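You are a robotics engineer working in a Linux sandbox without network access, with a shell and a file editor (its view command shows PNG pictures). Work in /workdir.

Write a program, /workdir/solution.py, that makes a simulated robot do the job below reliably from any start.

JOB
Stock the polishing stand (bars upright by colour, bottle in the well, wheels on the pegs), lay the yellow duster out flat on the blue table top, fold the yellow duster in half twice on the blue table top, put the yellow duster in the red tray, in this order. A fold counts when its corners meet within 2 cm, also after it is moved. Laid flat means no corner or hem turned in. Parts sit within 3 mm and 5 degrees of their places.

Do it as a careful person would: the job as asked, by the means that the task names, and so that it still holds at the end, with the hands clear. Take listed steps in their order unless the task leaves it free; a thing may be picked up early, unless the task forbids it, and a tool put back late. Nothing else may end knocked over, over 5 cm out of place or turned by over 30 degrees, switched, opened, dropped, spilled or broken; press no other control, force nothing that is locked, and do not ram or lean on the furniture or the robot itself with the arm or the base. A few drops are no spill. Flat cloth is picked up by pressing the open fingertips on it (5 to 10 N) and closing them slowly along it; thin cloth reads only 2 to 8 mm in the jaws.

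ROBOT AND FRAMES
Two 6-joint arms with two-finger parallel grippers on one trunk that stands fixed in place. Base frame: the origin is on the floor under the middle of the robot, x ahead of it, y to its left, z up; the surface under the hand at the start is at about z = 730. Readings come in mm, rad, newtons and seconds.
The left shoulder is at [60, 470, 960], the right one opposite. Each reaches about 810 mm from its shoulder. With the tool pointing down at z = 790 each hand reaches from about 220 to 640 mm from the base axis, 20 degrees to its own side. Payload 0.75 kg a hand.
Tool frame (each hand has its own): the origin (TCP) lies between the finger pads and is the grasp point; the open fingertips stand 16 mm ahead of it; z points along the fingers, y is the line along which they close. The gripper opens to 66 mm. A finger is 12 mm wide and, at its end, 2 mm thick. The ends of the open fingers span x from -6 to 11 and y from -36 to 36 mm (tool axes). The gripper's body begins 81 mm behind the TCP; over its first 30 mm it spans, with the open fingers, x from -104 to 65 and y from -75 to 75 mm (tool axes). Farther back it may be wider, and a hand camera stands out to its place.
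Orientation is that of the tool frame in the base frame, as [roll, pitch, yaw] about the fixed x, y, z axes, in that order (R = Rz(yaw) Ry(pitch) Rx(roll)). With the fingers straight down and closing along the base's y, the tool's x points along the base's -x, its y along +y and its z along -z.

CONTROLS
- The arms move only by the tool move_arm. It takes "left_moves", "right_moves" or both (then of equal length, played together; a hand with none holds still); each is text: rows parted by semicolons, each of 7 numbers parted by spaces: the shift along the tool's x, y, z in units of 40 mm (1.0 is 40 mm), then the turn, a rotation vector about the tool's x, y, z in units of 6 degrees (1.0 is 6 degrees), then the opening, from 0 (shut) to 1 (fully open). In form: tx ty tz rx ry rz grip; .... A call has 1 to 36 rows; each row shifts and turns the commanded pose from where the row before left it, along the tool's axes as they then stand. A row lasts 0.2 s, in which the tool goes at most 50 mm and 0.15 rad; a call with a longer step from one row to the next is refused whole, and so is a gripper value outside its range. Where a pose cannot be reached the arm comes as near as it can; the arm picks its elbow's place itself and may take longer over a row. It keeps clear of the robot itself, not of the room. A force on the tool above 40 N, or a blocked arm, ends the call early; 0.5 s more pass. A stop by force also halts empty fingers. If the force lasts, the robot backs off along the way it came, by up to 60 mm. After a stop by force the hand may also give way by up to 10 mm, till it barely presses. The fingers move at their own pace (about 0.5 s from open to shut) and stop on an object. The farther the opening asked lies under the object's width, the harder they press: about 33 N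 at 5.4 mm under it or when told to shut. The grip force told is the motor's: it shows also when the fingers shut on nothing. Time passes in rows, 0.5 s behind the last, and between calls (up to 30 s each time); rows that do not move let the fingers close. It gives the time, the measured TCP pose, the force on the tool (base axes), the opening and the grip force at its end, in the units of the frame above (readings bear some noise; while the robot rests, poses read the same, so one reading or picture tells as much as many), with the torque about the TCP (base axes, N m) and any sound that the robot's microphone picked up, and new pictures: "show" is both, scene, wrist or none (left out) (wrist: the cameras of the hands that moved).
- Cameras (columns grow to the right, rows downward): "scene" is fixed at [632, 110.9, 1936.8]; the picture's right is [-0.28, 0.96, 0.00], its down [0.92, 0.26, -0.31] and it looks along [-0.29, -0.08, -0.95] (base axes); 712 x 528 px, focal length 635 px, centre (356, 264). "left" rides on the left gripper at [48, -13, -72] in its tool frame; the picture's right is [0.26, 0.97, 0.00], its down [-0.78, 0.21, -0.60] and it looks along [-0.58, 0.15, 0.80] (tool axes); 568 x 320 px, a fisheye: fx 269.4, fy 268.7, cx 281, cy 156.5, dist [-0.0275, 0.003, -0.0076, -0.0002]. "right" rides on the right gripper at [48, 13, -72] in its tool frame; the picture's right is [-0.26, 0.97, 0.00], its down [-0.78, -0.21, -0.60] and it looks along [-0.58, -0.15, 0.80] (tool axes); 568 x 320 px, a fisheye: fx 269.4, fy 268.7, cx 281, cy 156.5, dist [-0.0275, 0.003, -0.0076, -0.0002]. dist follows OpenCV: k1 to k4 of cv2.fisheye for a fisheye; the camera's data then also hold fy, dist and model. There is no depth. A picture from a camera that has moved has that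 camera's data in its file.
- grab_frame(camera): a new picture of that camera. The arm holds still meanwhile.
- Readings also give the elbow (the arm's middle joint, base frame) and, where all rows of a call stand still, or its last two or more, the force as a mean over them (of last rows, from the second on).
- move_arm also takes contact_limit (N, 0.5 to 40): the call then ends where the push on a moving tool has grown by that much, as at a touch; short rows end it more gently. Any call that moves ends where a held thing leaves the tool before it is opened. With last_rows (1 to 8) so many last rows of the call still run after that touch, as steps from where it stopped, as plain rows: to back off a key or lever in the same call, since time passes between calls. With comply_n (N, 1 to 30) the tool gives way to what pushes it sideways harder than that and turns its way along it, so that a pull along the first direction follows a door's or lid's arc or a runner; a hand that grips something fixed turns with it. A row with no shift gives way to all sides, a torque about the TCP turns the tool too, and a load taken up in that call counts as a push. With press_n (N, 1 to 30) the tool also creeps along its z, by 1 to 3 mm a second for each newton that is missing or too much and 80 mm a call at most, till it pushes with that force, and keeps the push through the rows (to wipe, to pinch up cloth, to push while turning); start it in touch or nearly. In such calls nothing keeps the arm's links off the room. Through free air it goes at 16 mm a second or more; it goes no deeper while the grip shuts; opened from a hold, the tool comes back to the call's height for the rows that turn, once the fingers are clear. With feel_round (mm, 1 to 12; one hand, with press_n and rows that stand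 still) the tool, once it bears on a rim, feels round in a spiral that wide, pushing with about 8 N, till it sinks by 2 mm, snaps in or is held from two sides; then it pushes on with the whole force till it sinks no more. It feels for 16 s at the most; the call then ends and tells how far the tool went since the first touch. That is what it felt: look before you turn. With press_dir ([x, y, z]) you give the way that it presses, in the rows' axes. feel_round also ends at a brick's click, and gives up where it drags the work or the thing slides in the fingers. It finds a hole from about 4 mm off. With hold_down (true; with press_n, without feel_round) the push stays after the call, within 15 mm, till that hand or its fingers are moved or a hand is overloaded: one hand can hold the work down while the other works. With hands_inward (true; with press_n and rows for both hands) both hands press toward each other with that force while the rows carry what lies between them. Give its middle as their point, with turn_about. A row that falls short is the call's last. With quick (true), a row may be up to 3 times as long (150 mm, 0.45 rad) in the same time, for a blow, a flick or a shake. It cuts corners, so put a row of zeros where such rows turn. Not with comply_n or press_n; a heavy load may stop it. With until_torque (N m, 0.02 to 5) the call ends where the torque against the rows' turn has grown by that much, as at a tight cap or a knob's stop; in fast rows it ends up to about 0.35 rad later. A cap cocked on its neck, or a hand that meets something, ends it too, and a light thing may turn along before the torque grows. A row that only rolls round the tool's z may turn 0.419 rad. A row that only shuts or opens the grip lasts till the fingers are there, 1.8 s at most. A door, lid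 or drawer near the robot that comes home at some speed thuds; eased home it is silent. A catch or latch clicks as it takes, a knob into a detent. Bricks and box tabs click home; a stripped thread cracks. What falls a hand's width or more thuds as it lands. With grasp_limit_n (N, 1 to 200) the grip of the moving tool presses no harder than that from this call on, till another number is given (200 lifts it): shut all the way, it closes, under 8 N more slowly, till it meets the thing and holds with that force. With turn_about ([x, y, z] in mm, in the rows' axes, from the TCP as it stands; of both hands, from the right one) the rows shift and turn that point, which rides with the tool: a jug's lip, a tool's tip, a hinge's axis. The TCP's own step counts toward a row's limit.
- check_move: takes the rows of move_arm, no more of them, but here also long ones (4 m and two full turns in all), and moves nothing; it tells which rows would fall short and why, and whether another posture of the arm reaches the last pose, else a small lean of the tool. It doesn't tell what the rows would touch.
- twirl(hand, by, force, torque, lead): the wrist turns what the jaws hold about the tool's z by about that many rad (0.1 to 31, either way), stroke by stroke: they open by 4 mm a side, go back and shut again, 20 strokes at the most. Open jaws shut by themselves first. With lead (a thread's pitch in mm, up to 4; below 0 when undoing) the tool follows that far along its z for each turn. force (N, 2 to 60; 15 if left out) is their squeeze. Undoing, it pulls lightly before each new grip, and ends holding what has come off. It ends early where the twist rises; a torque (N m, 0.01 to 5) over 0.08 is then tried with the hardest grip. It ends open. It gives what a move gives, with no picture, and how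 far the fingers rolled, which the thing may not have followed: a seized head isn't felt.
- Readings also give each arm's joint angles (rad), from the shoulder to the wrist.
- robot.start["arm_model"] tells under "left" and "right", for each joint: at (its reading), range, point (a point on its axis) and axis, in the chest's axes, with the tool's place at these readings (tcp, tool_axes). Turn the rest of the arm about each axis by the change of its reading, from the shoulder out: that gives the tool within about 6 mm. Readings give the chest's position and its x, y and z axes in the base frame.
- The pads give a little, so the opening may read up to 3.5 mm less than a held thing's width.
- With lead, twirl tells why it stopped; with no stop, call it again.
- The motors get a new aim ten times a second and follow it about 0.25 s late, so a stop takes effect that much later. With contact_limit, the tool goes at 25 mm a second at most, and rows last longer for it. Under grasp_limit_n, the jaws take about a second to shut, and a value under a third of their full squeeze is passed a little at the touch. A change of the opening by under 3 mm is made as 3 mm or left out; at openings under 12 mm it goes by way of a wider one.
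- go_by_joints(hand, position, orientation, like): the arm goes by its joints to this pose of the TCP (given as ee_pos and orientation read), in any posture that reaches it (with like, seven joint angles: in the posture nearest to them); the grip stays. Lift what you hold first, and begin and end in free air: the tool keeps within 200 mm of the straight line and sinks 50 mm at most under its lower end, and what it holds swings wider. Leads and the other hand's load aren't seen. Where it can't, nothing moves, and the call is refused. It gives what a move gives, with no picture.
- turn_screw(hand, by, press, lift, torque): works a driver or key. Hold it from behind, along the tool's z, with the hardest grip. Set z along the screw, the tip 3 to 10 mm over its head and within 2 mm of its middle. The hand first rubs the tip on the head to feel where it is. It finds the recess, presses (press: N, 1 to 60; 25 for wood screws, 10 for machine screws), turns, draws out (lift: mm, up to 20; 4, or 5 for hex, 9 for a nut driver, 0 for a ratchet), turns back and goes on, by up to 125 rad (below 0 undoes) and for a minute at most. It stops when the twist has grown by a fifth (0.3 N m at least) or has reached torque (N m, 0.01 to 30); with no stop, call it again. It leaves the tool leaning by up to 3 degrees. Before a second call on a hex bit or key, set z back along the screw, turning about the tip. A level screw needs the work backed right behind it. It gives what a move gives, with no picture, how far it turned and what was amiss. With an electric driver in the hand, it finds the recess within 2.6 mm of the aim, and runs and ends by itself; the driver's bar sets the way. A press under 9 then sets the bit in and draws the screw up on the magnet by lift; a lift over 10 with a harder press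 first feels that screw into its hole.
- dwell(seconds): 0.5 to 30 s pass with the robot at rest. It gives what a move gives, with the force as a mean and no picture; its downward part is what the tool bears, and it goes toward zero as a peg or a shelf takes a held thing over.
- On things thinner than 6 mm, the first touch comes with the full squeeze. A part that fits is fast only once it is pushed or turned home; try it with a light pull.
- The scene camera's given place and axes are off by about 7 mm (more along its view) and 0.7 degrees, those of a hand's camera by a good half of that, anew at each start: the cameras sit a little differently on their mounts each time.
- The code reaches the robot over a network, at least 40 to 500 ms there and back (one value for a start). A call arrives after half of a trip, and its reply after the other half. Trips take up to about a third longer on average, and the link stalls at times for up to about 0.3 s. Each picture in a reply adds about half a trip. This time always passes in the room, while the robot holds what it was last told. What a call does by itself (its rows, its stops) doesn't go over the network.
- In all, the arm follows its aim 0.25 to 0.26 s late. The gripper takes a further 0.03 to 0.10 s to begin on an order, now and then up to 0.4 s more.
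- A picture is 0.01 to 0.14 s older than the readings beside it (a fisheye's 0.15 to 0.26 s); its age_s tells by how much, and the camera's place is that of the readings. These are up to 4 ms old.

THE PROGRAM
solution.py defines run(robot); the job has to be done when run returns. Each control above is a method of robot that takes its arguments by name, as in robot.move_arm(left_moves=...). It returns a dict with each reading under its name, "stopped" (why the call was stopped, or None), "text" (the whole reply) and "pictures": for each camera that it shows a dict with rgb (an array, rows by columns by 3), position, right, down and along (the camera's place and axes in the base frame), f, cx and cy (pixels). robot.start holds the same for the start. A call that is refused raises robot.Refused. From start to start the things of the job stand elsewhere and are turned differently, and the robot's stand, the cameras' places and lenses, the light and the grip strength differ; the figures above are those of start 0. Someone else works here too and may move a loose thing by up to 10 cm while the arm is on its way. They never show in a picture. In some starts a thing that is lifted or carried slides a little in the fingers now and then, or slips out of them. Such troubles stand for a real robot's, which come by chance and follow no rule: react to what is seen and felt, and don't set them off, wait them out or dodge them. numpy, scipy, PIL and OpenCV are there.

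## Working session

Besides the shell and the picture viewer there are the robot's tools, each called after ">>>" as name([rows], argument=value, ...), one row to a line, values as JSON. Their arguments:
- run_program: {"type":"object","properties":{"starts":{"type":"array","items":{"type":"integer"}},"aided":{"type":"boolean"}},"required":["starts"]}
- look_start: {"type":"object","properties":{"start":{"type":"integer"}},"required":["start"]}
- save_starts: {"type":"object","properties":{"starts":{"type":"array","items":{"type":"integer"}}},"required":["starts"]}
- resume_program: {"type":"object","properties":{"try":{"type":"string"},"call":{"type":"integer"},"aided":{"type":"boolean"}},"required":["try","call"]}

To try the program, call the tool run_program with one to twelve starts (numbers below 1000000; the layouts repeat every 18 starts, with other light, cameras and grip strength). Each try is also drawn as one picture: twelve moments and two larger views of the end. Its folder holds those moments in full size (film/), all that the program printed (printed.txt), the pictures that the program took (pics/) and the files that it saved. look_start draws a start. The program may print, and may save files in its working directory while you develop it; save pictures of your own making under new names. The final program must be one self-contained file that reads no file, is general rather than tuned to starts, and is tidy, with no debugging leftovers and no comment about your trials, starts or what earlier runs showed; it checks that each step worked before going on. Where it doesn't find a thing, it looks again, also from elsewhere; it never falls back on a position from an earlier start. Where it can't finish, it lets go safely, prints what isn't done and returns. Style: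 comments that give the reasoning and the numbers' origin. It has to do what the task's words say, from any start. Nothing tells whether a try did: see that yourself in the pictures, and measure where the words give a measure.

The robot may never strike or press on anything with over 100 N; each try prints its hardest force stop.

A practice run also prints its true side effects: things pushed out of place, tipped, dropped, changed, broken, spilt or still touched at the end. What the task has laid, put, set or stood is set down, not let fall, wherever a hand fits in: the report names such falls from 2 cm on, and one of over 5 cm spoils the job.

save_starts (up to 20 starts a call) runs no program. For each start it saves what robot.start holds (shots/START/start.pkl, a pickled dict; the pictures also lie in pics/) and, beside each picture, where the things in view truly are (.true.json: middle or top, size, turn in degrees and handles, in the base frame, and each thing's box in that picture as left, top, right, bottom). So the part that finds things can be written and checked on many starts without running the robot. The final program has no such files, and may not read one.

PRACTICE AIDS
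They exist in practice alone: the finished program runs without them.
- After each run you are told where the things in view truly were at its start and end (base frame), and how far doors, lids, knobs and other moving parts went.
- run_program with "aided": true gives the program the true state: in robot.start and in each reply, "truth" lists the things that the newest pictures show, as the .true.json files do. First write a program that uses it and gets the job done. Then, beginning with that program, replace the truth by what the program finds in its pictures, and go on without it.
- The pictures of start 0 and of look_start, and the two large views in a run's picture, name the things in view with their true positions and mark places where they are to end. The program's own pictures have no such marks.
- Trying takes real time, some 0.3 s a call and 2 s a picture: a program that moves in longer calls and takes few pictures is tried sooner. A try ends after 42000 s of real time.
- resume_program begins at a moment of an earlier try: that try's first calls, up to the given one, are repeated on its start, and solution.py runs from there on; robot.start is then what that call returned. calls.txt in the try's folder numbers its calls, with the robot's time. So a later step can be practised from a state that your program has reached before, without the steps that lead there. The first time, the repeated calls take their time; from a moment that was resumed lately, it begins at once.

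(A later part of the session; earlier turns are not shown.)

```bash
cd /workdir && cat src/60_hands.py src/70_duster.py
```

```text
# ---------------------------------------------------------------- pinching and carrying cloth

PINCH = np.array([TIP_X, 0.0, TIP])     # where the fingertips meet, in the tool frame
SPAN = 36.0                             # the opening with which a pinch begins; from less the cloth slips out
PRESS = 6.0                             # N; with the joints' friction the fingertips then press about 9
TILTS = np.arange(-24, 79, 3) * DEG
# Corner points of the hand: its bracket, the room that this needs as it comes down, rails, camera, wrist and fingers.
HAND_SHAPE = np.vstack([box_points(-104, 0, -42, 42, -111, -81), box_points(-118, 0, -42, 42, -240, -111),
                        box_points(-28, 28, -75, 75, -111, -81), box_points(30, 72, -34, 34, -110, -61),
                        box_points(-45, 45, -45, 45, -260, -140), box_points(-2, 9, -20, 20, TIP, TIP)])


class Lost(Failed):
    """The duster is out of sight, or a hand did not get it, or no longer has it."""

    def __str__(self):
        return "it was lost from sight or from the hand"


def tips_at(point, heading, lean=0.0, pitch=0.0, roll=0.0):
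    """A hand with its fingertips at a point, and the ridge in its jaws along `heading`. The fingers swing from
    straight down by `lean` along the ridge, which leaves the jaws level, and then by `pitch` to its left."""
    R = rot(pitch * rot_z(heading)[:, 0]) @ hand_turn(heading, lean) @ rot_z(-roll)
    return Pose(point - R @ PINCH, R)


def reaching(arm, point, heading, least=-np.inf, roll=0.0):
    """Such poses for each of the TILTS in the arm's plane, with no less lean than `least`."""
    off = bearing(arm, point) - heading
    leans = np.maximum(least, np.arcsin(np.sin(TILTS) * np.cos(off)))
    pitches = np.arctan(np.tan(TILTS) * np.sin(off))
    return [tips_at(point, heading, lean, pitch, roll) for lean, pitch in zip(leans, pitches)]


def least_lean(apart):
    """Hands that face each other have to lean apart by so much, or their brackets meet."""
    return min(36 * DEG, (255 - apart) * 0.22 * DEG)


def tips(arm):
    return arm.pose(PINCH)


def holding(arm):
    return 0.8 < arm.width < 16         # empty jaws read 0, a pinch of the duster 2 and more


def closing(span, step):
    """Openings, one for each row, that shut the jaws slowly. They take no small steps under 12 mm."""
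    return np.r_[np.linspace(span, 13, int(span / step) - 1)[1:], 0, 0]


def angle_of(way):
    return np.arctan2(way[1], way[0])


def left_of(way):
    return np.array([-way[1], way[0]])


def bearing(arm, point):
    """The heading from the shoulder to a point: leaning this way lengthens the reach most."""
    return angle_of(point[:2] - arm.shoulder[:2])


def skid(arm, point):
    """How far a hand slides outward as it presses there and its soft joints give: 5 mm at a reach of 650."""
    out = (point - arm.shoulder) * (1, 1, 0) / 650
    return 5.5 * out * norm(out)


def heading_of(pose):
    """The heading that a hand has when it is set upright by the shortest turn."""
    axis = np.cross(pose.R[:, 2], -UP)
    return angle_of(-rot(unit(axis) * np.arctan2(norm(axis), -pose.R[2, 2])) @ pose.R[:, 0])


def hands_gaps(lefts, rights):
    """The gap between the hands for each pair of these poses: the widest slab that fits between them."""
    yaw = angle_of(lefts[0](PINCH) - rights[0](PINCH))
    normals = np.array([(rot_z(yaw + turn * DEG) @ rot_y(tilt * DEG))[:, 0]
                        for turn in (-30, 0, 30) for tilt in range(-45, 46, 15)]).T
    left, right = (np.array([pose(HAND_SHAPE) for pose in poses]) @ normals for poses in (lefts, rights))
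    return (left.min(1)[:, None] - right.max(1)).max(2)


def forearm_gap(arm, pose, other):
    """How near the other hand, at its pose, is to the axis of this arm's forearm."""
    return norm(np.linspace(*arm.joints_at(arm.solve(pose)), 12)[:, None] - other(HAND_BODY)).min()


def paced(stations, speed):
    """One row of numbers for each row of a move through these stations."""
    lengths = np.r_[0, np.cumsum(norm(np.diff(stations, axis=0)) + 1e-3)]
    marks = lengths[-1] * np.r_[0, eased(lengths[-1] / speed)]
    return np.array([np.interp(marks, lengths, column) for column in np.transpose(stations)]).T


def flinging(end, way, start, run, length):
    """The points, one for each row, at which the fingertips fling out what hangs `length` below them, and lay it down.

    Let straight down, its lower end would as likely turn under as not. So the hands go along `way` for half of its
    swing, from `start` to `run` beyond the `end`, and drop as it whips out ahead of them. Then they draw it back, slowly
    lest it slide on. The numbers are those that opened the worst curled ends in a model of a hanging chain.
    """
    low = 0.54 * length
    swing = [(start, length + 40), (0.47 * start + 0.53 * run, length + 22), (run, length + 40), (run - 32, min(length, low + 122))]
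    drag = paced([(run - 46, low), (0.56 * (run - 46), 0.8 * low), (0.24 * (run - 46), 0.45 * low), (8, 24), (0, 9)], 28)
    return [at(end + step * way, height) for step, height in [*swing, *drag]]


class Pincher(Stocker):
    rolls = None                        # by how much each hand, as it pinched, was turned from facing the other

    def carried(self, arm, options, quick_rows):
        """A path through one of each row's poses: it tilts the hand as little and as smoothly as the reach and
        the things around allow. The first row of `options` is where the hand stands."""
        offs = np.array([rotvec(arm.pose.R @ pose.R.T) for pose in options[0]])
        first = np.argmin(norm(offs))
        columns, body = self.obstacles(), hand_points(8)
        change, calm_rows = np.abs(TILTS - TILTS[:, None]), len(options) - 1 - quick_rows
        totals, rows, choices, joints = 9 * change[first], [], [], []
        for k, poses in enumerate(options[1:], 1):
            askew = rot(offs[first] * max(0.0, 1 - k / max(12, 0.6 * calm_rows)))     # what the hand is turned otherwise goes out on the way
            rows.append([Pose(pose(PINCH) - askew @ pose.R @ PINCH, askew @ pose.R) for pose in poses])
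            joints.append(np.array([arm.solve(pose) for pose in rows[-1]]))
            rooms = np.minimum(joints[-1] - arm.low, arm.high - joints[-1]).min(1)
            gaps = np.array([min(columns.clearance(pose(body)), pose(HAND_BODY)[:, 2].min() - TABLE_Z) for pose in rows[-1]])
            steps = change + 99 * (change > (7 if k <= calm_rows else 19) * DEG)
            if k > calm_rows:           # a joint turns 0.4 rad in a row; for more, the row lasts longer
                steps = steps + 20 * (np.abs(joints[-1][:, None] - joints[-2]).max(2) - 0.36).clip(0)
            choices.append((totals + steps).argmin(1))
            totals = (totals + steps).min(1) + 0.3 * np.abs(TILTS) + 100 * (0.05 - rooms).clip(0) + 0.3 * (15 - gaps).clip(0)
            totals += (0.75 - joints[-1][:, 2]).clip(0)     # with the elbow bent less, under 2 cm of reach are left
        path, k = [], totals.argmin()
        for poses, choice in zip(rows[::-1], choices[::-1]):
            path.insert(0, poses[k])
            k = choice[k]
        gap, room = min(columns.clearance(pose(body)) for pose in path), min(arm.room(pose) for pose in path)  # dbg
        if gap < 8 or room < 0: note("CARRY TIGHT", arm.name, gap, room)  # dbg
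        return path

    def carry(self, arm, points, heading=None, speed=22.0, fling=()):
        """Take the fingertips through the points, and then through those of a `fling`, one in each row.
        By the last of the former the hand is turned to `heading`, or else in line with the arm."""
        points = paced([tips(arm), *points], speed)
        near, far = bearing(arm, points[0]), bearing(arm, points[-1])
        headings = np.linspace(near + wrap(heading_of(arm.pose) - near),
                               far + (0.0 if heading is None else wrap(heading - far)), len(points))
        rows = [*zip(points, headings), *((point, headings[-1]) for point in fling)]
        self.bear({arm: self.carried(arm, [reaching(arm, *row) for row in rows], len(fling))}, len(fling))

    def carry_both(self, middles, apart, speed=22.0, toe=0.0, fling=(), slope=0.0):
        """The same for the middle between both hands' fingertips. By the second point the hands are so far apart
        and side by side, the line between them rising to the left by the angle `slope`. With `toe` they turn
        the ends of what they hold away from the robot."""
        left, right = tips(self.left), tips(self.right)
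        undone = np.maximum(0.0, 1 - np.arange(len(middles) + 1) / 2)
        yaws, spans = undone * wrap(angle_of(left - right) - np.pi / 2), apart + undone * (norm(left - right) - apart)
        slopes = slope + undone * (np.arcsin(unit(left - right)[2]) - slope)
        stations = [*paced(np.c_[[(left + right) / 2, *middles], 200 * yaws, slopes, spans], speed),     # a turn counts 200 mm a rad
                    *((*point, 0.0, slope, apart) for point in fling)]
        paths = {arm: self.carried(arm, [
            reaching(arm, (x, y, z) + side * span / 2 * rot_z(turn / 200) @ (0, np.cos(rise), np.sin(rise)), turn / 200 - side * np.pi / 2,
                     least_lean(span), self.rolls[arm.name] - side * toe)
            for x, y, z, turn, rise, span in stations], len(fling))
            for arm, side in zip(self.arms, (1, -1))}
        gap = min(hands_gaps([a], [b]).min() for a, b in zip(*paths.values()))  # dbg
        if gap < 10: note("HANDS TIGHT", gap)  # dbg
        self.bear(paths, len(fling))

    def bear(self, paths, quick_rows=0):
        """Play paths, their last rows in a quick call, and make sure that the hands still hold."""
        count = len(next(iter(paths.values()))) - quick_rows
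        for part, options in [(slice(count), {})] + [(slice(count, None), {"quick": True})] * (quick_rows > 0):
            if self.play({arm: path[part] for arm, path in paths.items()}, **options):
                raise Lost
            self.check_hold(*paths)

    def check_hold(self, *arms):
        if not all(holding(arm) for arm in arms):
            raise Lost

    def pinch_options(self, arm, spot, along, turns, span):
        """(cost, pose) for the ways to pinch at a spot, with the ridge turned from the direction `along` by
        one of `turns`. Upright and unturned is best."""
        columns, ahead, options = self.obstacles(), bearing(arm, spot), []
        # Nothing else may stand between the fingertips either.
        points = np.vstack([hand_points(span), spaced((TIP_X, TIP_X), (-span / 2, span / 2), (TIP, TIP))])
        for turn, flip in itertools.product(np.multiply(turns, DEG), (0, np.pi)):
            heading = angle_of(along) + turn + flip
            off = abs(wrap(heading - ahead))
            for lean in np.arange(-36, 37, 6) * DEG if off < 150 * DEG else ():
                pose = tips_at(at(spot, 0), heading, lean)
                if min(arm.room(pose), arm.room(hovering(pose, 75))) > 0.02:
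                    gap = min(columns.clearance(pose(points)), columns.clearance(hovering(pose, 75)(points)))
                    if gap > 4:
                        options.append((1.5 * abs(lean) + lean ** 2 + abs(turn) + 0.25 * off - min(gap, 20) / 20, pose))
        return options

    def pinch_pose(self, arm, spot, along, turns=(0,), span=SPAN):
        """The best of those poses, or None."""
        options = self.pinch_options(arm, spot, along, turns, span)
        return min(options, key=lambda option: option[0], default=(0, None))[1]

    def best_pair(self, lefts, rights):
        """Of both hands' options, the cheapest pair (cost, left pose, right pose) that leaves room between the
        hands, and with which the wrists can turn till the hands are side by side; or None."""
        if not lefts or not rights:
            return None
        turn = wrap(np.pi / 2 - angle_of(lefts[0][1](PINCH) - rights[0][1](PINCH)))
        costs = [np.array([cost + 99 * (abs(wrap(heading_of(pose) - bearing(arm, pose.p)) + turn) > 145 * DEG)
                           for cost, pose in options]) for arm, options in zip(self.arms, (lefts, rights))]
        lefts, rights = ([pose for _, pose in options] for options in (lefts, rights))
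        totals = costs[0][:, None] + costs[1] + 99 * (hands_gaps(lefts, rights) < 15) + abs(turn) / 2
        for i, k in zip(*np.unravel_index(totals.argsort(axis=None), totals.shape)):
            if totals[i, k] > 50 or abs(turn) > 112 * DEG:
                return None
            # Closer than 65 mm the robot takes the arms to meet.
            if min(forearm_gap(self.left, lefts[i], rights[k]), forearm_gap(self.right, rights[k], lefts[i])) > 70:
                return totals[i, k], lefts[i], rights[k]
        return None

    def pinch_both(self, left, right, span=SPAN, together=False):
        """Pinch at both poses, the nearer one first, since the other arm reaches over it. Returns their distance.

        Closing `together`, both hands press before either draws the duster out of shape.
        """
        facing = angle_of(left(PINCH) - right(PINCH))
        self.rolls = {"left": heading_of(left) - facing - np.pi, "right": heading_of(right) - facing}
        for arm, pose in sorted(zip(self.arms, (left, right)), key=lambda pair: pair[1].p[0]):
            if together:
                self.touch(arm, pose.moved(-skid(arm, pose.p)), span, PRESS)
            else:
                self.pinch(arm, pose, span)
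        if together:
            # Meanwhile they draw apart a little, or the ridge between them would come out crooked.
            rows = {arm: [(side * 0.6 * rot_z(facing)[:, 0], np.zeros(3), width, arm.side) for width in closing(span, 5)]
                    for arm, side in zip(self.arms, (1, -1))}
            if self.send(rows, {"grasp_limit_n": 200}):
                self.hold_still({arm: 0 for arm in self.arms}, 2)       # the ridge shifting in the jaws can stop them
            note("pinched both", self.left.width, self.right.width)
            self.check_hold(*self.arms)
        return norm(tips(self.left) - tips(self.right))

    def touch(self, arm, pose, span, force):
        """Come down on the table at a pose, the fingers `span` apart."""
        if pose is None or self.fly(arm, hovering(pose, 75), opening=span) or self.go(arm, hovering(pose, 18), speed=15):
            raise Lost
        self.play({arm: [pose.raised(9)]})
        self.press(arm, force, 8)
        note("pressed", arm.name, tips(arm), arm.pose.p - pose.p, arm.force, "heading", heading_of(pose) / DEG, "lean", np.arccos(min(1, -pose.R[2, 2])) / DEG)

    def stroke(self, arm, path, widths, force):
        """Go through a path on the table while the fingertips keep pressing."""
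        self.play({arm: path}, {arm: widths}, pressing=True, press_n=force, press_dir=list(arm.aim_R.T @ -UP), grasp_limit_n=200)

    def pinch(self, arm, pose, span=SPAN):
        """Press the open fingertips on the table at a pose and close them."""
< truncated lines 260-401 >
... middle, that bring a hem before both hands; or None.
        A turn by over 75 degrees crumples the duster, so a long hem is brought round in stages."""
        needed = -angle_of(hem.inward)
        stages = np.ceil(abs(needed) / (75 * DEG) + 1e-9)
        outline, ends = ((points - cloth.middle) @ rot_z(needed / stages)[:2, :2].T for points in (cloth.outline, np.array([hem.start, hem.end])))
        near = self.bed[0] - SIDE / 2 + 8 if hem.length > LONG_GRIP else PLATFORM_X + 135     # close hands lean apart
        goal = np.array([min(near - (ends if stages == 1 else outline)[:, 0].min(), self.farthest + 10 - outline[:, 0].max()),
                         self.lane[0] + 28 / stages - outline[:, 1].min()])
        helps = self.right_reach(goal + ends).min() < 665 if stages == 1 else hem.length > LONG_GRIP
        fits = goal[1] + outline[:, 1].max() < self.lane[1] + 10 * stages
        return (needed / stages, goal) if helps and fits and (abs(needed) > 10 * DEG or norm(goal - cloth.middle) > 12) else None

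    def slide(self, cloth, angle, goal):
        """Press both open fingertips on the duster's middle, and turn and shift it on the table."""
        arm, parts = self.left, eased(max(abs(angle) / 0.09, norm(goal - cloth.middle) / 8))
        heading = bearing(arm, (goal + cloth.middle) / 2) - angle / 2
        for lean in np.array([0, 9, -9, 18, -18, 27, 36]) * DEG:
            path = [tips_at(at(cloth.middle + part ** 2 * (goal - cloth.middle), 0), heading + part * angle, lean)
                    for part in [0, *parts]]
            if min(arm.room(pose) for pose in [hovering(path[0], 75), *path]) > 0.02:
                break
        note("SLIDE", angle / DEG, cloth.middle, goal, lean / DEG)
        self.touch(arm, path[0], FULL_OPEN, 4)
        self.stroke(arm, [pose.raised(arm.pose.p[2] - path[0].p[2]) for pose in path[1:]], FULL_OPEN, 4)
        self.go(arm, hovering(arm.pose, FLIGHT), speed=15)

    def bring_round(self, cloth, hem):
        angle, goal = self.facing(cloth, hem)
        self.slide(cloth, angle, goal)
        self.true_hem = rot_z(angle)[:2, :2] @ hem.inward

    def likely_tips(self, cloth, repeats):
        """The outline's corners, the most promising to hang the duster from first, after so many trails in a row."""
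        def merit(corner):
            # Only a diagonal is that long, and the duster would hang in the same pleats from either of its ends.
            return corner.chance - (repeats > 0 and norm(cloth.outline - corner.point).max() > 1.25 * SIDE)

        corners, skip = sorted(cloth.corners(), key=merit, reverse=True), repeats % 4 // 2
        return corners[skip:] + corners[:skip]

    def trail(self, cloth, corners, deeper):
        """Hang the duster from the first of these corners that is in reach, which untangles it, and lay it out from there."""
        # It folds most easily along its threads, and those run with the hems.
        places = [(-corner.inward, [(corner.point + (HEM_END + deeper) * leg + (HEM_DEPTH + deeper) * unit(other - other @ leg * leg), leg)
                                    if corner.angle > 70 * DEG else (corner.inside(28 + deeper), leg)
                                    for leg, other in itertools.permutations(corner.legs)])
                  for corner in corners]
        for arm, (out, spots) in itertools.product(self.arms, places + [(X, [(cloth.middle, X), (cloth.middle, Y)])]):
            options = [option for spot, way in spots for option in self.pinch_options(arm, spot, way, (-10, 0, 10), SPAN + deeper)]
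            if options:
                break
        # The tip is to go in front, and the wrist has to be able to turn it there.
        turn = self.trail_course() - angle_of(out)
        pose = min(options, key=lambda option: option[0] + abs(wrap(heading_of(option[1]) + turn + 45 * DEG)), default=(0, None))[1]
        self.pinch(arm, pose, SPAN + deeper)
        if arm is self.left:
            self.lay_trail(-45 * DEG + np.clip(wrap(heading_of(pose) + turn + 45 * DEG), -0.8, 0.8))
        else:                           # only fetch it
            self.carry(arm, [tips(arm) + 380 * UP, at(self.bed - (60, 60), 380)])

    def trail_course(self):
        return max(42 * DEG, np.arccos(min(1.0, (self.farthest - 75 - PLATFORM_X - 130) / TRAIL)))

    def lay_trail(self, heading):
        """Lay what the left hand holds from the near right to the far left. What hangs lowest is always one of
        the duster's own corners, and that comes to lie before both hands."""
        arm, way = self.left, rot_z(self.trail_course())[:2, 0]
        end = np.array([PLATFORM_X + 130, self.bed[1] - 145]) + TRAIL * way
        start, *points = flinging(end, -way, TRAIL - 240, TRAIL - 10, TRAIL + 15)
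        self.carry(arm, [at(tips(arm), max(200, tips(arm)[2] - TABLE_Z)), start - 40 * UP, start], heading, fling=points)
        self.let_go(arm)
        self.true_hem = X

    def pinning(self, point, level, way, width, step):
        """The pose with one fingertip at a point and the other `width` away along `way`, lower by `step`.
        Without that step the hand has the axes `level`."""
        R = rot(np.arctan(step / max(width, 25)) * np.cross(UP, np.r_[way, 0])) @ level
        return Pose(point - R @ PINCH + R[:, 1] * np.sign(R[:2, 1] @ way) * width / 2, R)

    def unroll(self, spot, way, lead, thickness, turns=(0, -15, 15)):
        """Set the shut jaws down `lead` mm before a spot and slide them there. Then one fingertip pins the duster,
        and the other, a layer higher, strokes on along `way`."""
        options = [(*option, arm) for arm in self.arms
                   for option in self.pinch_options(arm, spot + 33 * way, left_of(way), turns, FULL_OPEN)]
        for _, level, arm in sorted(options, key=lambda option: option[0]):
            along = unit(level.R[:2, 1]) * np.sign(level.R[:2, 1] @ way)
            pin = spot + 25 * (way - along)
            first, last = (self.pinning(at(point, thickness), level.R, along, 0, -LAYER) for point in (pin - lead * along, pin))
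            if min(arm.room(first), arm.room(hovering(first, 75))) > 0.02:
                self.park(self.other(arm))
                self.fly(arm, hovering(first, 75), opening=0)
                self.go(arm, first.raised(4), last.raised(4), speed=10)
                self.press(arm, 4, 4 + thickness)
                pin, widths = tips(arm), np.linspace(13, FULL_OPEN, 11)
                self.stroke(arm, [self.pinning(pin, level.R, along, width, -LAYER) for width in widths], widths, 4)
                note("unroll", arm.name, pin - (0, 0, 730), tips(arm) - pin)
                self.go(arm, hovering(arm.pose, FLIGHT), speed=15)
                return
        note("unroll out of reach")

    def iron(self, cloth, corners):
        """Open corners that are turned onto the duster."""
        middle = cloth.quad().mean(0)
        for corner in corners:
            out, short = unit(corner - middle), norm(cloth.nearest(corner) - corner)
            note("IRON", corner, short)
            # The corner's tip lies twice as far in as its fold.
            self.unroll(corner - (2 * short + 15) * out, out, 0, LAYER, range(-45, 46, 15))

    def stretch(self, cloth):
        """Draw out the ripples that would make a fold run askew: press near each slack corner and pull outward."""
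        for corner in cloth.slack_corners():
            out = unit(corner - cloth.middle)
            options = [(*option, arm) for arm in self.arms
                       for option in self.pinch_options(arm, corner - 24 * out, out, range(-90, 90, 30), 0)]
            if options:
                _, end, arm = min(options, key=lambda option: option[0])
                self.park(self.other(arm))
                self.touch(arm, end.moved(np.r_[-18 * out, 0]), 0, 3)
                self.play({arm: [arm.pose.moved(arm.slack + np.r_[step * out, 0]) for step in (4, 9, 14, 18)]}, pressing=True)
                self.go(arm, arm.pose.raised(30), speed=6)      # slowly, since the soft arm springs back as it lifts
                self.let_go(arm)

    def put_down(self, arm):
        """Lay what one hand holds on the duster's place, clear of stand and tray, and let go."""
        end = self.bed - (SIDE / 2 - 30, 95)
        with suppress(Failed):
            if holding(arm) and tips(arm)[2] > TABLE_Z + 60:
                if arm is self.left:
                    return self.lay_trail(None)
                self.carry(arm, [at(end + step * X, height) for step, height in ((190, 300), (120, 220), (20, 60), (0, 12))],
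                           heading_of(arm.pose))
        self.let_go(arm)

    def release(self):
        """Put down whatever the hands hold, and take them out of the picture. The left has more reach and goes last."""
        if holding(self.left) and self.right.width < 16:
            self.let_go(self.right)
            self.park(self.right)
        for arm in sorted(self.arms, key=holding):
            if arm.width < 16 or tips(arm)[2] < TABLE_Z + 55:
                self.put_down(arm)
            self.park(arm)

    def likely_hems(self, cloth, last, sheet):
        """The hems worth pinching after the lay `last`, the most promising first."""
        opened = cloth.area > OPEN_SHARE * SIDE ** 2
        # Where that lay should have left a true hem, it may look less like one.
        trust = {"O": (0.6, 0.6), "F": (0.6, 0.6), "W": (0.2, 0.5)}.get(last, (0.0, 0.0))     # for a part of it, and for all
        # If the duster has come out short, the hem that was held is the one that lies turned in.
        suspect = opened and last in ("W", "L") and not (sheet and cloth.frame()[2][0] > SIDE - 8)

        def merit(hem):
            place = -1 if suspect and hem.inward[0] > 0.7 else hem.inward @ (self.true_hem * (not suspect, 1))
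            return 2 * place + 4 * hem.chance + 3 * hem.whole + min(hem.length, SIDE - 10) / 12 - max(hem.doubt, 2.5)

        # On an open duster any long hem is a better bet than to begin anew.
        hems = [hem for hem in (cloth.sides() if sheet else cloth.hems()) if opened and hem.length > LONG_GRIP
                or hem.chance + trust[int(hem.length > SIDE - 50)] * (hem.inward @ self.true_hem > 0.5) > 0.58]
        return sorted(hems, key=merit, reverse=True)

    def next_move(self, cloth, done, gain):
        """A letter for the move that the duster needs next, and that move. `done` has the letters so far:
        Trail, Walk along a part of a hem, Lay by a whole hem, Forward, Over, Iron, Rotate, Stretch, and ! where one failed.
        `gain` is the share of the duster's area that the last one has brought out."""
        failures, share = done[-6:].count("!"), cloth.area / SIDE ** 2
        lays = "".join(letter for letter in done.split("T")[-1] if letter in "WLFO")
        opened, turned, deeper = share > OPEN_SHARE, lays.endswith(("O", "F")), 3.0 * (failures % 3)
        anew = "T", lambda: self.trail(cloth, self.likely_tips(cloth, done[len(done.rstrip("T!")):].count("T")), 2 * deeper)
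        # A duster that lies double passes for a smaller one, and a lay by its corners only clamps the layers.
        doubled = lays.endswith("LL") and not opened
        if not (done or opened) or doubled or len(lays) + failures >= (14 if opened or turned else 7 if share > 0.6 else 4):
            return anew
        if turned and "R" not in done[-2:] and cloth.outline[:, 0].min() < self.table.p[0] - TABLE_HALF[0] + 4:
            return "R", lambda: self.slide(cloth, 0.0, cloth.middle + 55 * X)      # what looks like a hem is the table's edge
        sheet = share > 0.85 and cloth.square()
        if (sheet or turned) and not done.endswith("I"):
            corners = [corner for corner, short in zip(cloth.quad(), cloth.shortfalls())
                       if BLUNT <= short < 45 and (sheet or corner[0] < cloth.middle[0])]
            if corners:
                return "I", lambda: self.iron(cloth, corners)
        # A corner that ironing hasn't opened is turned under. If a fling doesn't free it, it has to come on top.
        since = done.replace("O", "T").split("T")[-1]
        over = since.count("LI") + since.count("WI") > 1 if sheet else opened and done.endswith(("W", "L")) and abs(gain) < 0.03
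        hems = self.likely_hems(cloth, lays[-1:], sheet)
        for hem in hems:
            for exact, away in itertools.product((True, False) if hem.whole else (False,), (False, True)):
                if away and not (hem.whole or opened and hem.length > LONG_GRIP + 2 * HEM_END):
                    continue
                grip = self.hem_grip(cloth, hem, exact, deeper, away)
                if grip and (away or over):
                    return "F" if away else "O", lambda: self.lay_forward(hem, grip, away)
                if grip:
                    return "L" if hem.whole else "W", lambda: self.lay_back(hem, grip)
                if hem.whole and not exact and hem.inward[0] > 0.8 and not done.endswith("R") and self.facing(cloth, hem):
                    return "R", lambda: self.bring_round(cloth, hem)
        for hem in hems:
            under_way = hem.inward @ self.true_hem > 0.9 > hem.inward[0] and "RRR" not in done[-4:]
            if (under_way or "R" not in done[-2:]) and self.facing(cloth, hem):
                return "R", lambda: self.bring_round(cloth, hem)
        return anew

    def spread(self, done=""):
        """Lay the duster out flat, going on from the moves `done`. Returns its outline.

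        Trailed, it shows a corner with a stretch of its hems. Held there and at a point of one hem, it hangs
        with that corner's other hem free, and so that shows whole when it is laid. By that it is laid out.
        """
        area = 0.0
        while self.moves_left > 0:
            self.moves_left -= 1
            try:
                cloth = self.duster()
                cloth_truth(self, "SPREAD?")
                note("RECT", cloth.frame()[2], cloth.shortfalls(), cloth.area ** .5, [(round(float(k.doubt), 1), round(float(k.chance), 1)) for k in cloth.corners() if k.doubt < 4.5], [(round(h.length), h.whole) for h in cloth.hems()])
                self.done = done  # dbg
                checkpoint(self)
                # A corner that has been ironed open stands up a little, and so looks shorter.
                flat = cloth.flat(BLUNT + 4 * done.endswith(("I", "S")))
                if flat and (done.endswith("S") or not len(cloth.slack_corners())):
                    note("FLAT")
                    return cloth
                letter, move = ("S", lambda: self.stretch(cloth)) if flat else self.next_move(cloth, done, (cloth.area - area) / SIDE ** 2)
                done, area = done + letter, cloth.area
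                note("DOING", done)
                move()
            except Failed:
                done += "!"
            self.release()
        raise Failed("it would not come to lie flat, or not fold neatly")
```

```bash
cd /workdir && cp /tmp/q.py dev/t126.py && cd dev && timeout 300 python3 t126.py; cd ..; cat src/55_cloth.py src/90_job.py
```

```text
(493, 230) [483. 298.] 793 [(6, np.float64(-0.27), 66), (12, np.float64(-0.27), 57), (18, np.float64(-0.27), 46), (24, np.float64(-0.27), 34), (30, np.float64(-0.27), 21), (36, np.float64(-0.27), 13), (42, np.float64(-0.29), 2), (48, np.float64(-0.32), -4), (54, np.float64(-0.35), -8)]
(493, 180) [483. 248.] 754 [(6, np.float64(-0.27), 66), (12, np.float64(-0.27), 57), (18, np.float64(-0.27), 46), (24, np.float64(-0.27), 34), (30, np.float64(-0.27), 21), (36, np.float64(-0.28), 13), (42, np.float64(-0.3), 2), (48, np.float64(-0.32), -4), (54, np.float64(-0.35), -8)]
(493, 80) [483. 148.] 679 [(6, np.float64(-0.27), 66), (12, np.float64(-0.27), 57), (18, np.float64(-0.27), 46), (24, np.float64(-0.27), 34), (30, np.float64(-0.27), 21), (36, np.float64(-0.13), 13), (42, np.float64(-0.07), 2), (48, np.float64(-0.05), -4), (54, np.float64(-0.05), -8)]
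(442, 30) [454.  98.] 624 [(6, np.float64(-0.27), 66), (12, np.float64(-0.04), 57), (18, np.float64(0.05), 46), (24, np.float64(0.1), 34), (30, np.float64(0.14), 21), (36, np.float64(0.15), 13), (42, np.float64(0.16), 2), (48, np.float64(0.15), -4), (54, np.float64(0.13), -8)]
(442, 130) [454. 198.] 697 [(6, np.float64(-0.27), 66), (12, np.float64(-0.27), 57), (18, np.float64(-0.27), 46), (24, np.float64(-0.27), 34), (30, np.float64(-0.27), 21), (36, np.float64(-0.28), 13), (42, np.float64(-0.14), 2), (48, np.float64(-0.1), -4), (54, np.float64(-0.09), -8)]
(393, 30) [454.  98.] 624 [(6, np.float64(-0.27), 21), (12, np.float64(-0.04), 21), (18, np.float64(0.05), 21), (24, np.float64(0.1), 21), (30, np.float64(0.14), 21), (36, np.float64(0.15), 13), (42, np.float64(0.16), 2), (48, np.float64(0.15), -3), (54, np.float64(0.13), -8)]
(393, 80) [454. 148.] 660 [(6, np.float64(-0.27), 21), (12, np.float64(-0.27), 21), (18, np.float64(-0.27), 21), (24, np.float64(-0.11), 21), (30, np.float64(-0.02), 21), (36, np.float64(0.03), 13), (42, np.float64(0.05), 2), (48, np.float64(0.05), -3), (54, np.float64(0.04), -8)]
190 [5, 4, 11]
210 [2, 1, 8]
226 [0, 0, 7]
240 [-1, -1, 6]
250 [-1, -1, 6]
262 [6, 6, 13]
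# ---------------------------------------------------------------- seeing the duster

SIDE = 292.0                            # of the square duster, measured in pictures of it lying flat
STEP = 2.0
BLUNT = 10.0                            # a corner that stays so far inside the square is turned in
SHORTEST_HEM = 85.0                     # on less there is no room for both hands


def cross(a, b):
    return a[..., 0] * b[..., 1] - a[..., 1] * b[..., 0]


def meeting(first, second):
    """Where two lines, a point and a direction each, cross."""
    (a, u), (b, v) = first, second
    return a + u * cross(b - a, v) / (cross(u, v) + 1e-9)


class Corner:
    """A point of the outline with the directions of the two borders that leave it."""

    def __init__(self, point, legs, bow, view):
        self.point, self.legs = point, legs
        self.inward = unit(legs[0] + legs[1])
        self.angle = np.arccos(np.clip(legs[0] @ legs[1], -1, 1))
        # How unlike the duster's own corner it is, whose hems run straight and at a right angle: 1 to 2 for those.
        self.doubt = abs(self.angle - np.pi / 2) / (10 * DEG) + bow / 2
        # Folds make corners too, but mostly blunt ones, and their bulges are unevenly lit.
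        grid = np.array([(a, b, 1) for a in range(5, 50, 3) for b in range(5, 50, 3) if a + b < 62], float)
        shade = np.log(view.colours(view.project(grid @ [[*legs[0], 0], [*legs[1], 0], at(point, 2)]), 0.5)[:, :2].mean(1) + 4)
        uneven = np.std(shade - grid @ np.linalg.lstsq(grid, shade, rcond=None)[0])
        self.chance = 1 / (1 + np.exp(max(0.0, self.angle - np.pi / 2) / (10 * DEG)) * (uneven / 0.06) ** 1.6)

    @property
    def clean(self):
        return self.doubt < 3.3

    def inside(self, depth):
        return self.point + depth * self.inward


class Hem:
    """A straight stretch of the outline from a corner on; a whole one ends at the next corner."""

    def __init__(self, start, end, side, whole, chance=1.0, doubt=0.0):
        self.start, self.end, self.whole, self.chance, self.doubt = start, end, whole, chance, doubt
        self.way, self.length = unit(end - start), norm(end - start)
        self.inward = side * left_of(self.way)


class Cloth:
    """The duster's outline on the table, counterclockwise, with a point every STEP mm."""

    def __init__(self, view, blob, height):
        self.view = view
        contours = cv2.findContours(blob.astype(np.uint8), cv2.RETR_EXTERNAL, cv2.CHAIN_APPROX_NONE)[0]
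        pixels = gaussian_filter1d(max(contours, key=len)[:, 0].astype(float), 1.0, axis=0, mode="wrap")
        pixels = self.on_edge(pixels)
        points = view.lift(pixels, height)[:, :2]
        if cross(points, np.roll(points, -1, 0)).sum() < 0:
            points = points[::-1]
        along = np.r_[0, np.cumsum(norm(points - np.roll(points, -1, 0)))]
        self.outline = np.array([np.interp(np.arange(0, along[-1], STEP), along[:-1], axis) for axis in points.T]).T
        self.area = cross(points, np.roll(points, -1, 0)).sum() / 2
        self.middle = view.lift(mask_pixels(blob).mean(0), height)[:2]
        pixels = view.project(np.c_[self.outline, np.full(len(self.outline), TABLE_Z + height)])
        columns, rows = np.rint(pixels).astype(int).T
        self.free = view.shows(pixels) & grown(view.clear, -3)[rows.clip(0, blob.shape[0] - 1),
                                                               columns.clip(0, blob.shape[1] - 1)]

    def on_edge(self, pixels):
        """Move border pixels to where the colour is half way from yellow to its surroundings."""
        along = unit(np.roll(pixels, -2, 0) - np.roll(pixels, 2, 0))
        normals, offsets = np.c_[-along[:, 1], along[:, 0]], np.arange(-3, 3.1, 0.5)
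        yellow = self.view.colours(pixels[:, None] + offsets[:, None] * normals[:, None]) @ (1.0, 0.3, -1.0)
        change = np.diff(yellow, axis=1) ** 2
        shift = change @ (offsets[1:] - 0.25) / (change.sum(1) + 1e-6)
        return pixels + gaussian_filter1d(shift, 1.0, mode="wrap")[:, None] * normals

    def corners(self):
        """The outline's convex bends, sharpest first."""
        points, span = self.outline, int(30 / STEP)
        back, ahead = unit(np.roll(points, span, 0) - points), unit(np.roll(points, -span, 0) - points)
        angles = np.arctan2(cross(ahead, back), np.sum(ahead * back, 1)) % (2 * np.pi)
        found = []
        for k in np.argsort(angles):
            around = np.arange(k - span, k + span + 1) % len(points)
            if angles[k] > 140 * DEG or angles[around].min() < angles[k] or not self.free[around[5:-5]].all():
                continue
            lines, bow = [], 0.0
            for side in (1, -1):
                leg = (k + side * np.arange(int(8 / STEP), int(60 / STEP))) % len(points)
                leg = points[leg[self.free[leg]]] if self.free[leg].sum() > 8 else points[leg]
                axes = np.linalg.svd(leg - leg.mean(0))[2]
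                lines.append((leg.mean(0), axes[0] * np.sign(axes[0] @ (leg.mean(0) - points[k]))))
                bow = max(bow, np.abs((leg - leg.mean(0)) @ axes[1]).max())
            meet = meeting(*lines)
            blunt = norm(meet - points[k])
            found.append(Corner(meet if blunt < 8 else points[k], (lines[0][1], lines[1][1]), max(bow, blunt / 3), self.view))
        return found

    def hems(self):
        """The straight stretches of the outline that begin at a corner."""
        corners, found = [corner for corner in self.corners() if corner.doubt < 4.5], []
        for corner, side in itertools.product(corners, (1, -1)):
            first = np.argmin(norm(self.outline - corner.point))
            indices = (first + side * np.arange(int((SIDE + 24) / STEP))) % len(self.outline)
            run = self.outline[indices] - corner.point
            for k in range(len(run) - 1, int(SHORTEST_HEM / STEP), -1):
                way, length = unit(run[k]), norm(run[k])
                if (np.abs(cross(run[:k], way)).max() < 4 + length / 30 and way @ corner.legs[side < 0] > np.cos(20 * DEG)
                        and length > SHORTEST_HEM and self.free[indices[:k]].mean() > 0.8):
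                    partners = [other for other in corners if norm(other.point - corner.point - run[k]) < 28
                                and norm(other.point - corner.point) > SIDE - 30]
                    if not partners or partners[0].chance < corner.chance:
                        found.append(Hem(corner.point, corner.point + run[k], side, False, corner.chance, corner.doubt))
                    if partners and side > 0:
                        # A fold across the duster has two square corners as well, so a whole hem is less sure.
                        other = partners[0]
                        chance = np.sort([corner.chance, other.chance]) @ (0.3, 0.7) - 0.15
                        found.append(Hem(corner.point, other.point, side, True, chance, max(corner.doubt, other.doubt)))
                    break
        return found

    def rectangle(self):
        """Corners of the rectangle along whose sides most of the outline runs, counterclockwise."""
        points = self.outline[self.free]
        (x, y), size, angle = cv2.minAreaRect(points.astype(np.float32))

        def misses(v):
            local = np.abs((points - v[:2]) @ rot_z(v[2])[:2, :2])
            return (local - v[3:]).max(1)

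        v = least_squares(misses, [x, y, angle * DEG, size[0] / 2, size[1] / 2], loss="cauchy",
                          f_scale=2.0, x_scale=[1, 1, 0.01, 1, 1]).x
        return v[:2] + (v[3:] * [(1, 1), (-1, 1), (-1, -1), (1, -1)]) @ rot_z(v[2])[:2, :2].T

    def frame(self):
        """That rectangle's middle, the direction of its sides that point away from the robot, and its depth and width."""
        corners = self.rectangle()
        sides = np.roll(corners, -1, 0) - corners
        k = np.argmax(unit(sides)[:, 0])
        return corners.mean(0), unit(sides[k]), norm(sides[[k, k - 1]])

    def chord(self, point, way, half_width=12.0):
        """The middle and the length of the cloth's extent along `way` through a point."""
        offsets = self.outline - point
        along = offsets[np.abs(cross(offsets, way)) < half_width] @ way
        if not along.min(initial=0) < 0 < along.max(initial=0):
            raise Lost
        back, front = np.median(along[along < 0]), np.median(along[along > 0])
        return point + (back + front) / 2 * way, front - back

    def edge(self, point, way, half_width):
        """Where that extent ends."""
        middle, length = self.chord(point, way, half_width)
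        return middle + length / 2 * way

    def nearest(self, point):
        return self.outline[np.argmin(norm(self.outline - point))]

    def square(self):
        """Whether the whole square shows, its corners perhaps turned in."""
        return np.abs(sides_of(self.rectangle()) - SIDE).max() < 22

    def quad(self):
        """Where the hems would meet if they ran straight on at each corner of that rectangle."""
        corners, meets = self.rectangle(), []
        for k, corner in enumerate(corners):
            lines = []
            for other in corners[[k - 1, k - 3]]:
                way, offsets = unit(other - corner), self.outline - corner
                along, aside = offsets @ way, cross(way, offsets)
                near = (np.abs(aside) < 25) & (along > 30) & (along < 150)
                fit = least_squares(lambda v: v[0] + v[1] * along[near] / 100 - aside[near], [0, 0], loss="cauchy").x if near.any() else (0, 0)
                lines.append((corner + fit[0] * left_of(way), way + fit[1] / 100 * left_of(way)))
            meets.append(meeting(*lines))
        return np.array(meets)

    def shortfalls(self):
        """How far the outline stays from each of those points."""
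        return np.array([norm(self.outline - corner).min() for corner in self.quad()])

    def sides(self):
        """The hems of that square, less what is turned in at their ends."""
        corners, trims = self.quad(), [1.4 * short * (short > BLUNT) for short in self.shortfalls().clip(0, 35)]
        ways = unit(corners - np.roll(corners, 1, 0))
        return [Hem(corners[k - 1] + trims[k - 1] * ways[k], corners[k] - trims[k] * ways[k], 1, True,
                    1 - 0.6 * (trims[k - 1] > 0) - 0.6 * (trims[k] > 0)) for k in range(4)]

    def flat(self, blunt):
        return (self.area > 0.96 * SIDE ** 2 and np.abs(sides_of(self.rectangle()) - SIDE).max() < 14
                and sides_of(self.quad()).min() > SIDE - 24 and self.shortfalls().max() < blunt)

    def slack_corners(self):
        """The ends of the diagonals that ripples have shortened. The corners' roundness takes 8 mm of a taut one."""
        ends = np.array([self.nearest(corner) for corner in self.quad()])
        return ends[norm(ends - np.roll(ends, 2, 0)) < SIDE * 2 ** 0.5 - 13]

    def folded(self, length):
        """Whether the outline is a neat rectangle, half the duster's side by `length`. A fold's bend takes up to 5 mm,
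        and layers that miss each other by 2 cm add 1 cm or more."""
        size = np.sort(self.frame()[2])
        excess = (size / (SIDE / 2, length) - 1) * SIDE / 2
        return -11 < excess.min() and excess.max() < 10 and self.area > 0.93 * size.prod() and self.shortfalls().max() < 18


def sides_of(corners):
    return norm(corners - np.roll(corners, -1, 0))


def cloth_in(view, height=2.0):
    """The duster as a picture shows it, taken to lie so high over the table; None if it doesn't show."""
    # The arms are known only roughly by their poses. Better, all that is neither duster nor table hides something.
    known, view.clear = view.clear, np.ones_like(view.clear)
    yellow, (u, v) = view.painted("yellow"), (view.chroma - view.reference).transpose(2, 0, 1)
    view.clear = known | grown(grown(yellow | (v - u > -0.2) & (view.light > 22), 2), -2)
    found = blobs(grown(grown(yellow, 2), -2), 300)
    return Cloth(view, found[0], height) if found else None
# ---------------------------------------------------------------- the job

class Worker(Folder):

    def survey(self):
        self.calibrate()
        if not any(self.find_tray(self.look()) for _ in range(3)):
            raise Failed("the tray was not found")

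    def see_to_duster(self):
        """Spread, fold and stow the duster, anew if a fold comes out untidy."""
        begun = ""
        while not self.fold_and_stow(self.spread(begun)):
            print("The duster came out untidy, and is spread anew.")
            begun = ""
            with suppress(Failed):
                begun = self.unfold()
            note("UNFOLDED", begun)
            self.release()

    def give_up(self):
        """Set down whatever the hands hold, and take them out of the way."""
        for arm in self.arms:
            if arm.opening == 0 and arm.width >= 16:        # a part; it ends 60 mm at most under the fingertips
                self.go(arm, arm.pose.raised(min(0.0, TABLE_Z + FLIGHT - tips(arm)[2])), speed=10)
                for _ in range(2):
                    self.press(arm, 4, FLIGHT / 2)
                self.hold_still({arm: FULL_OPEN}, 3)
                self.go(arm, hovering(arm.pose, FLIGHT), speed=10)
        self.release()

    def attempt(self, work, words):
        """Do a part of the job. If that fails, let go and say so."""
        try:
            work()
        except Failed as reason:
            print("Not done: %s (%s)." % (words, reason))
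            with suppress(Failed):
                self.give_up()
            return False
        return True


def run(robot):
    worker = Worker(robot)
    if worker.attempt(worker.survey, "the whole job"):
        stocked = worker.attempt(worker.stock, "stocking the stand")
        worker.attempt(worker.see_to_duster, "folding the duster and putting it in the tray")
        if stocked:                     # the duster has been swung about beside the stand, so that is checked once more
            worker.attempt(worker.stock, "stocking the stand")
```

```bash
cd /workdir && sed -n 256,270p src/60_hands.py; sed -n 1,135p src/70_duster.py
```

```text
        self.play({arm: path}, {arm: widths}, pressing=True, press_n=force, press_dir=list(arm.aim_R.T @ -UP), grasp_limit_n=200)

    def pinch(self, arm, pose, span=SPAN):
        """Press the open fingertips on the table at a pose and close them."""
        self.touch(arm, pose, span, PRESS)
        widths = closing(span, 6)
        self.stroke(arm, [arm.pose] * len(widths), widths, PRESS)
        note("pinched", arm.name, arm.pose.p - pose.p, arm.force, arm.width)
        self.check_hold(arm)

    def let_go(self, *arms):
        self.hold_still({arm: 24.0 for arm in arms}, 2)
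        self.play({arm: line(arm.pose, hovering(arm.pose, FLIGHT), 15) for arm in arms})
# ---------------------------------------------------------------- spreading the duster
#
# The duster keeps a crease wherever it is bent back sharply. So a corner that may be turned in is never
# pinched, and the piece in the jaws, which can't turn over, always goes in front when the duster is laid.

X, Y = np.eye(2)
# A hem is pinched with one finger on the bare table, so that no strip is left over that could turn under.
HEM_DEPTH, HEM_END = SPAN / 2 - 3.5, 15.0
HANG = SIDE - 14                        # of the duster below two such pinches
TRAIL = SIDE * 2 ** 0.5 - 28            # and below one such pinch
LAYER = 2.5                             # the duster's thickness
LONG_GRIP = 185.0                       # hands farther apart than this lean little, and hold most of a hem
OPEN_SHARE = 0.72                       # a duster that covers more of its area can't be lying double
TOE = 15 * DEG                          # bows the hanging duster so that its lower corners point away from the robot


class Spreader(Pincher):
    true_hem = X                        # the direction from the hem that the last lay left free, into the duster
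    moves_left = 60                     # it takes about ten to spread it, but luck varies widely

    @property
    def lane(self):
        """From where to where along y the table is free between stand and tray."""
        return self.stand(box_points(*STAND_BOX))[:, 1].max(), self.tray(TRAY)[:, 1].min()

    @property
    def bed(self):
        """The middle of the duster's place: in that lane, as near as platform and table allow."""
        near = max(PLATFORM_X + 84, self.table.p[0] - TABLE_HALF[0] + 20)
        # The right arm runs out of reach when the table stands far to the left, so keep to the stand's side.
        return np.array([near + SIDE / 2, min(self.lane[0] + SIDE / 2 + 34, np.mean(self.lane))])

    @property
    def farthest(self):
        """How far ahead the fingertips may go, for the rails on the wall."""
        return self.table.p[0] + TABLE_HALF[0] - 46

    def duster(self, height=2.0):
        """The duster's outline in a new picture from above."""
        for _ in range(3):
            view = self.look()
            cloth = cloth_in(view, height)
            if cloth:
                self.find_tray(view)
                return cloth
        raise Lost

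    def right_reach(self, points):
        return norm(points - self.right.shoulder[:2])

    def within_reach(self, middle, apart, toe=0.0):
        """Whether both hands, side by side, can hold the duster so far apart about this point."""
        columns, body = self.obstacles(), hand_points(8)
        return all(any(arm.room(pose) > 0.08 and columns.clearance(pose(body)) > 10 and pose(HAND_BODY)[:, 2].min() > TABLE_Z + 15
                       for pose in reaching(arm, middle + side * apart / 2 * np.r_[Y, 0], -side * np.pi / 2,
                                            least_lean(apart), self.rolls[arm.name] - side * toe))
                   for arm, side in zip(self.arms, (1, -1)))

    def hem_grip(self, cloth, hem, exact, deeper=0.0, away=False):
        """Both hands' poses as far apart on a hem as they can get, or None. With the hands side by side the
        hem faces the robot, or else `away` from it. An `exact` grip has both corners with the ridges along the hem."""
        stations = [HEM_END, hem.length - HEM_END]
        if not exact:
            stations += [station for trim in (20, 45, 70) for station in (HEM_END + trim, hem.length - HEM_END - trim)
                         if hem.length - trim > LONG_GRIP + 2 * HEM_END]
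        options, grips = {}, []
        for arm, station in itertools.product(self.arms, stations):
            at_corner = station < 30 or hem.whole and station > hem.length - 30
            spot = cloth.nearest(hem.start + station * hem.way) + (HEM_DEPTH + deeper) * hem.inward
            turns = (-10, 0, 10) if exact else (-10, 0, 10, 80, 90, 100) if at_corner else (-20, -10, 0, 10, 20, 70, 90, 110)
            options[arm, station] = self.pinch_options(arm, spot, hem.way, turns, SPAN)
        for left, right in itertools.permutations(stations, 2):
            if (abs(left - right) > min(LONG_GRIP, hem.length - 2 * HEM_END - 1)
                    and (cross(hem.inward, hem.way) * (left - right) < 0) == away):
                pair = self.best_pair(options[self.left, left], options[self.right, right])
                if pair:
                    grips.append((pair[0] - abs(left - right) / 20, *pair[1:]))
        return min(grips, key=lambda grip: grip[0])[1:] if grips else None

    def take_hem(self, hem, grip):
        """Pinch a hem. Returns how far apart to hold the hands, the y for their middle that keeps the duster
        in its lane, and how long it hangs."""
        note("HEM", hem.start, hem.end, hem.chance, hem.doubt)
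        apart = self.pinch_both(*grip) - 5
        spare = max(0.0, SIDE - 2 * HEM_END - apart)        # of the held hem, beyond the second hand
        corner_right = norm(tips(self.right)[:2] - hem.start) < hem.length / 2
        self.true_hem = X if spare > 0.8 * SIDE or hem.whole else Y if corner_right else -Y
        return apart, self.bed[1] - spare * (0.45 if corner_right else 0.0), np.hypot(HANG, 0.7 * spare)

    def fling(self, points, apart, toe=0.0):
        """Lift what both hands hold to the first of the points, take it through the others and let go."""
        here, start = (tips(self.left) + tips(self.right))[:2] / 2, points[0]
        via = at((2 * here + start[:2]) / 3, 0.5 * (start[2] - TABLE_Z))
        self.carry_both([via, start - 45 * UP, start], apart, toe=toe, fling=points[1:])
        self.let_go(*self.arms)

    def lay_back(self, hem, grip):
        """Take the duster by a hem that faces the robot, and lay it on its place from the far edge to the near one."""
        apart, y, length = self.take_hem(hem, grip)
        end, toe = np.array([self.bed[0] - SIDE / 2 + 30, y]), TOE * (apart > LONG_GRIP)
        run = min(265.0, self.farthest - 70 - end[0])
        while run > 200 and not self.within_reach(at(end + run * X, length + 40), apart, toe):
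            run -= 5
        note("run", run, apart)
        self.fling(flinging(end, X, run - 230, run, length), apart, toe)

    def lay_forward(self, hem, grip, away):
        """Take the duster by a hem and lay it so that the opposite hem lies before the robot.

        If the held hem faces the robot, this turns the duster over, and that hem is laid back on top of it.
        """
        apart, y, length = self.take_hem(hem, grip)
        end = np.array([self.bed[0] + SIDE / 2, y])
        start = max(0.0, end[0] - self.farthest + 30)
        while start < 80 and not (self.within_reach(at(end - start * X, length + 40), apart)
                                  and self.right_reach(end - (start, apart / 2)) < 770):    # nearly straight, it can't fling
            start += 5
        points = flinging(end, -X, start, 205, length)
        limit = end[0] - (0 if away else 95)
        while len(points) > 5 and not (points[-1][0] <= limit and self.within_reach(points[-1], apart)
                                       and self.within_reach(at(points[-1], 14), apart) | (not away)):
            points.pop()
        x, height = points[-1][0], points[-1][2] - TABLE_Z
        rest = [(x, 14)] if away else [(x, 0.7 * height), (x - 20, 0.4 * height), (x - 55, 26), (x - 80, 13)]
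        note("run", start, apart, x, height)
        if height > 14:
            points += list(paced([points[-1], *(at((x, y), height) for x, height in rest)], 24))[1:]
        if apart > LONG_GRIP:
            self.true_hem = X
        self.fling(points, apart)

    def facing(self, cloth, hem):
        """The turn, and the place for the duster's middle, that bring a hem before both hands; or None.
        A turn by over 75 degrees crumples the duster, so a long hem is brought round in stages."""
        needed = -angle_of(hem.inward)
```

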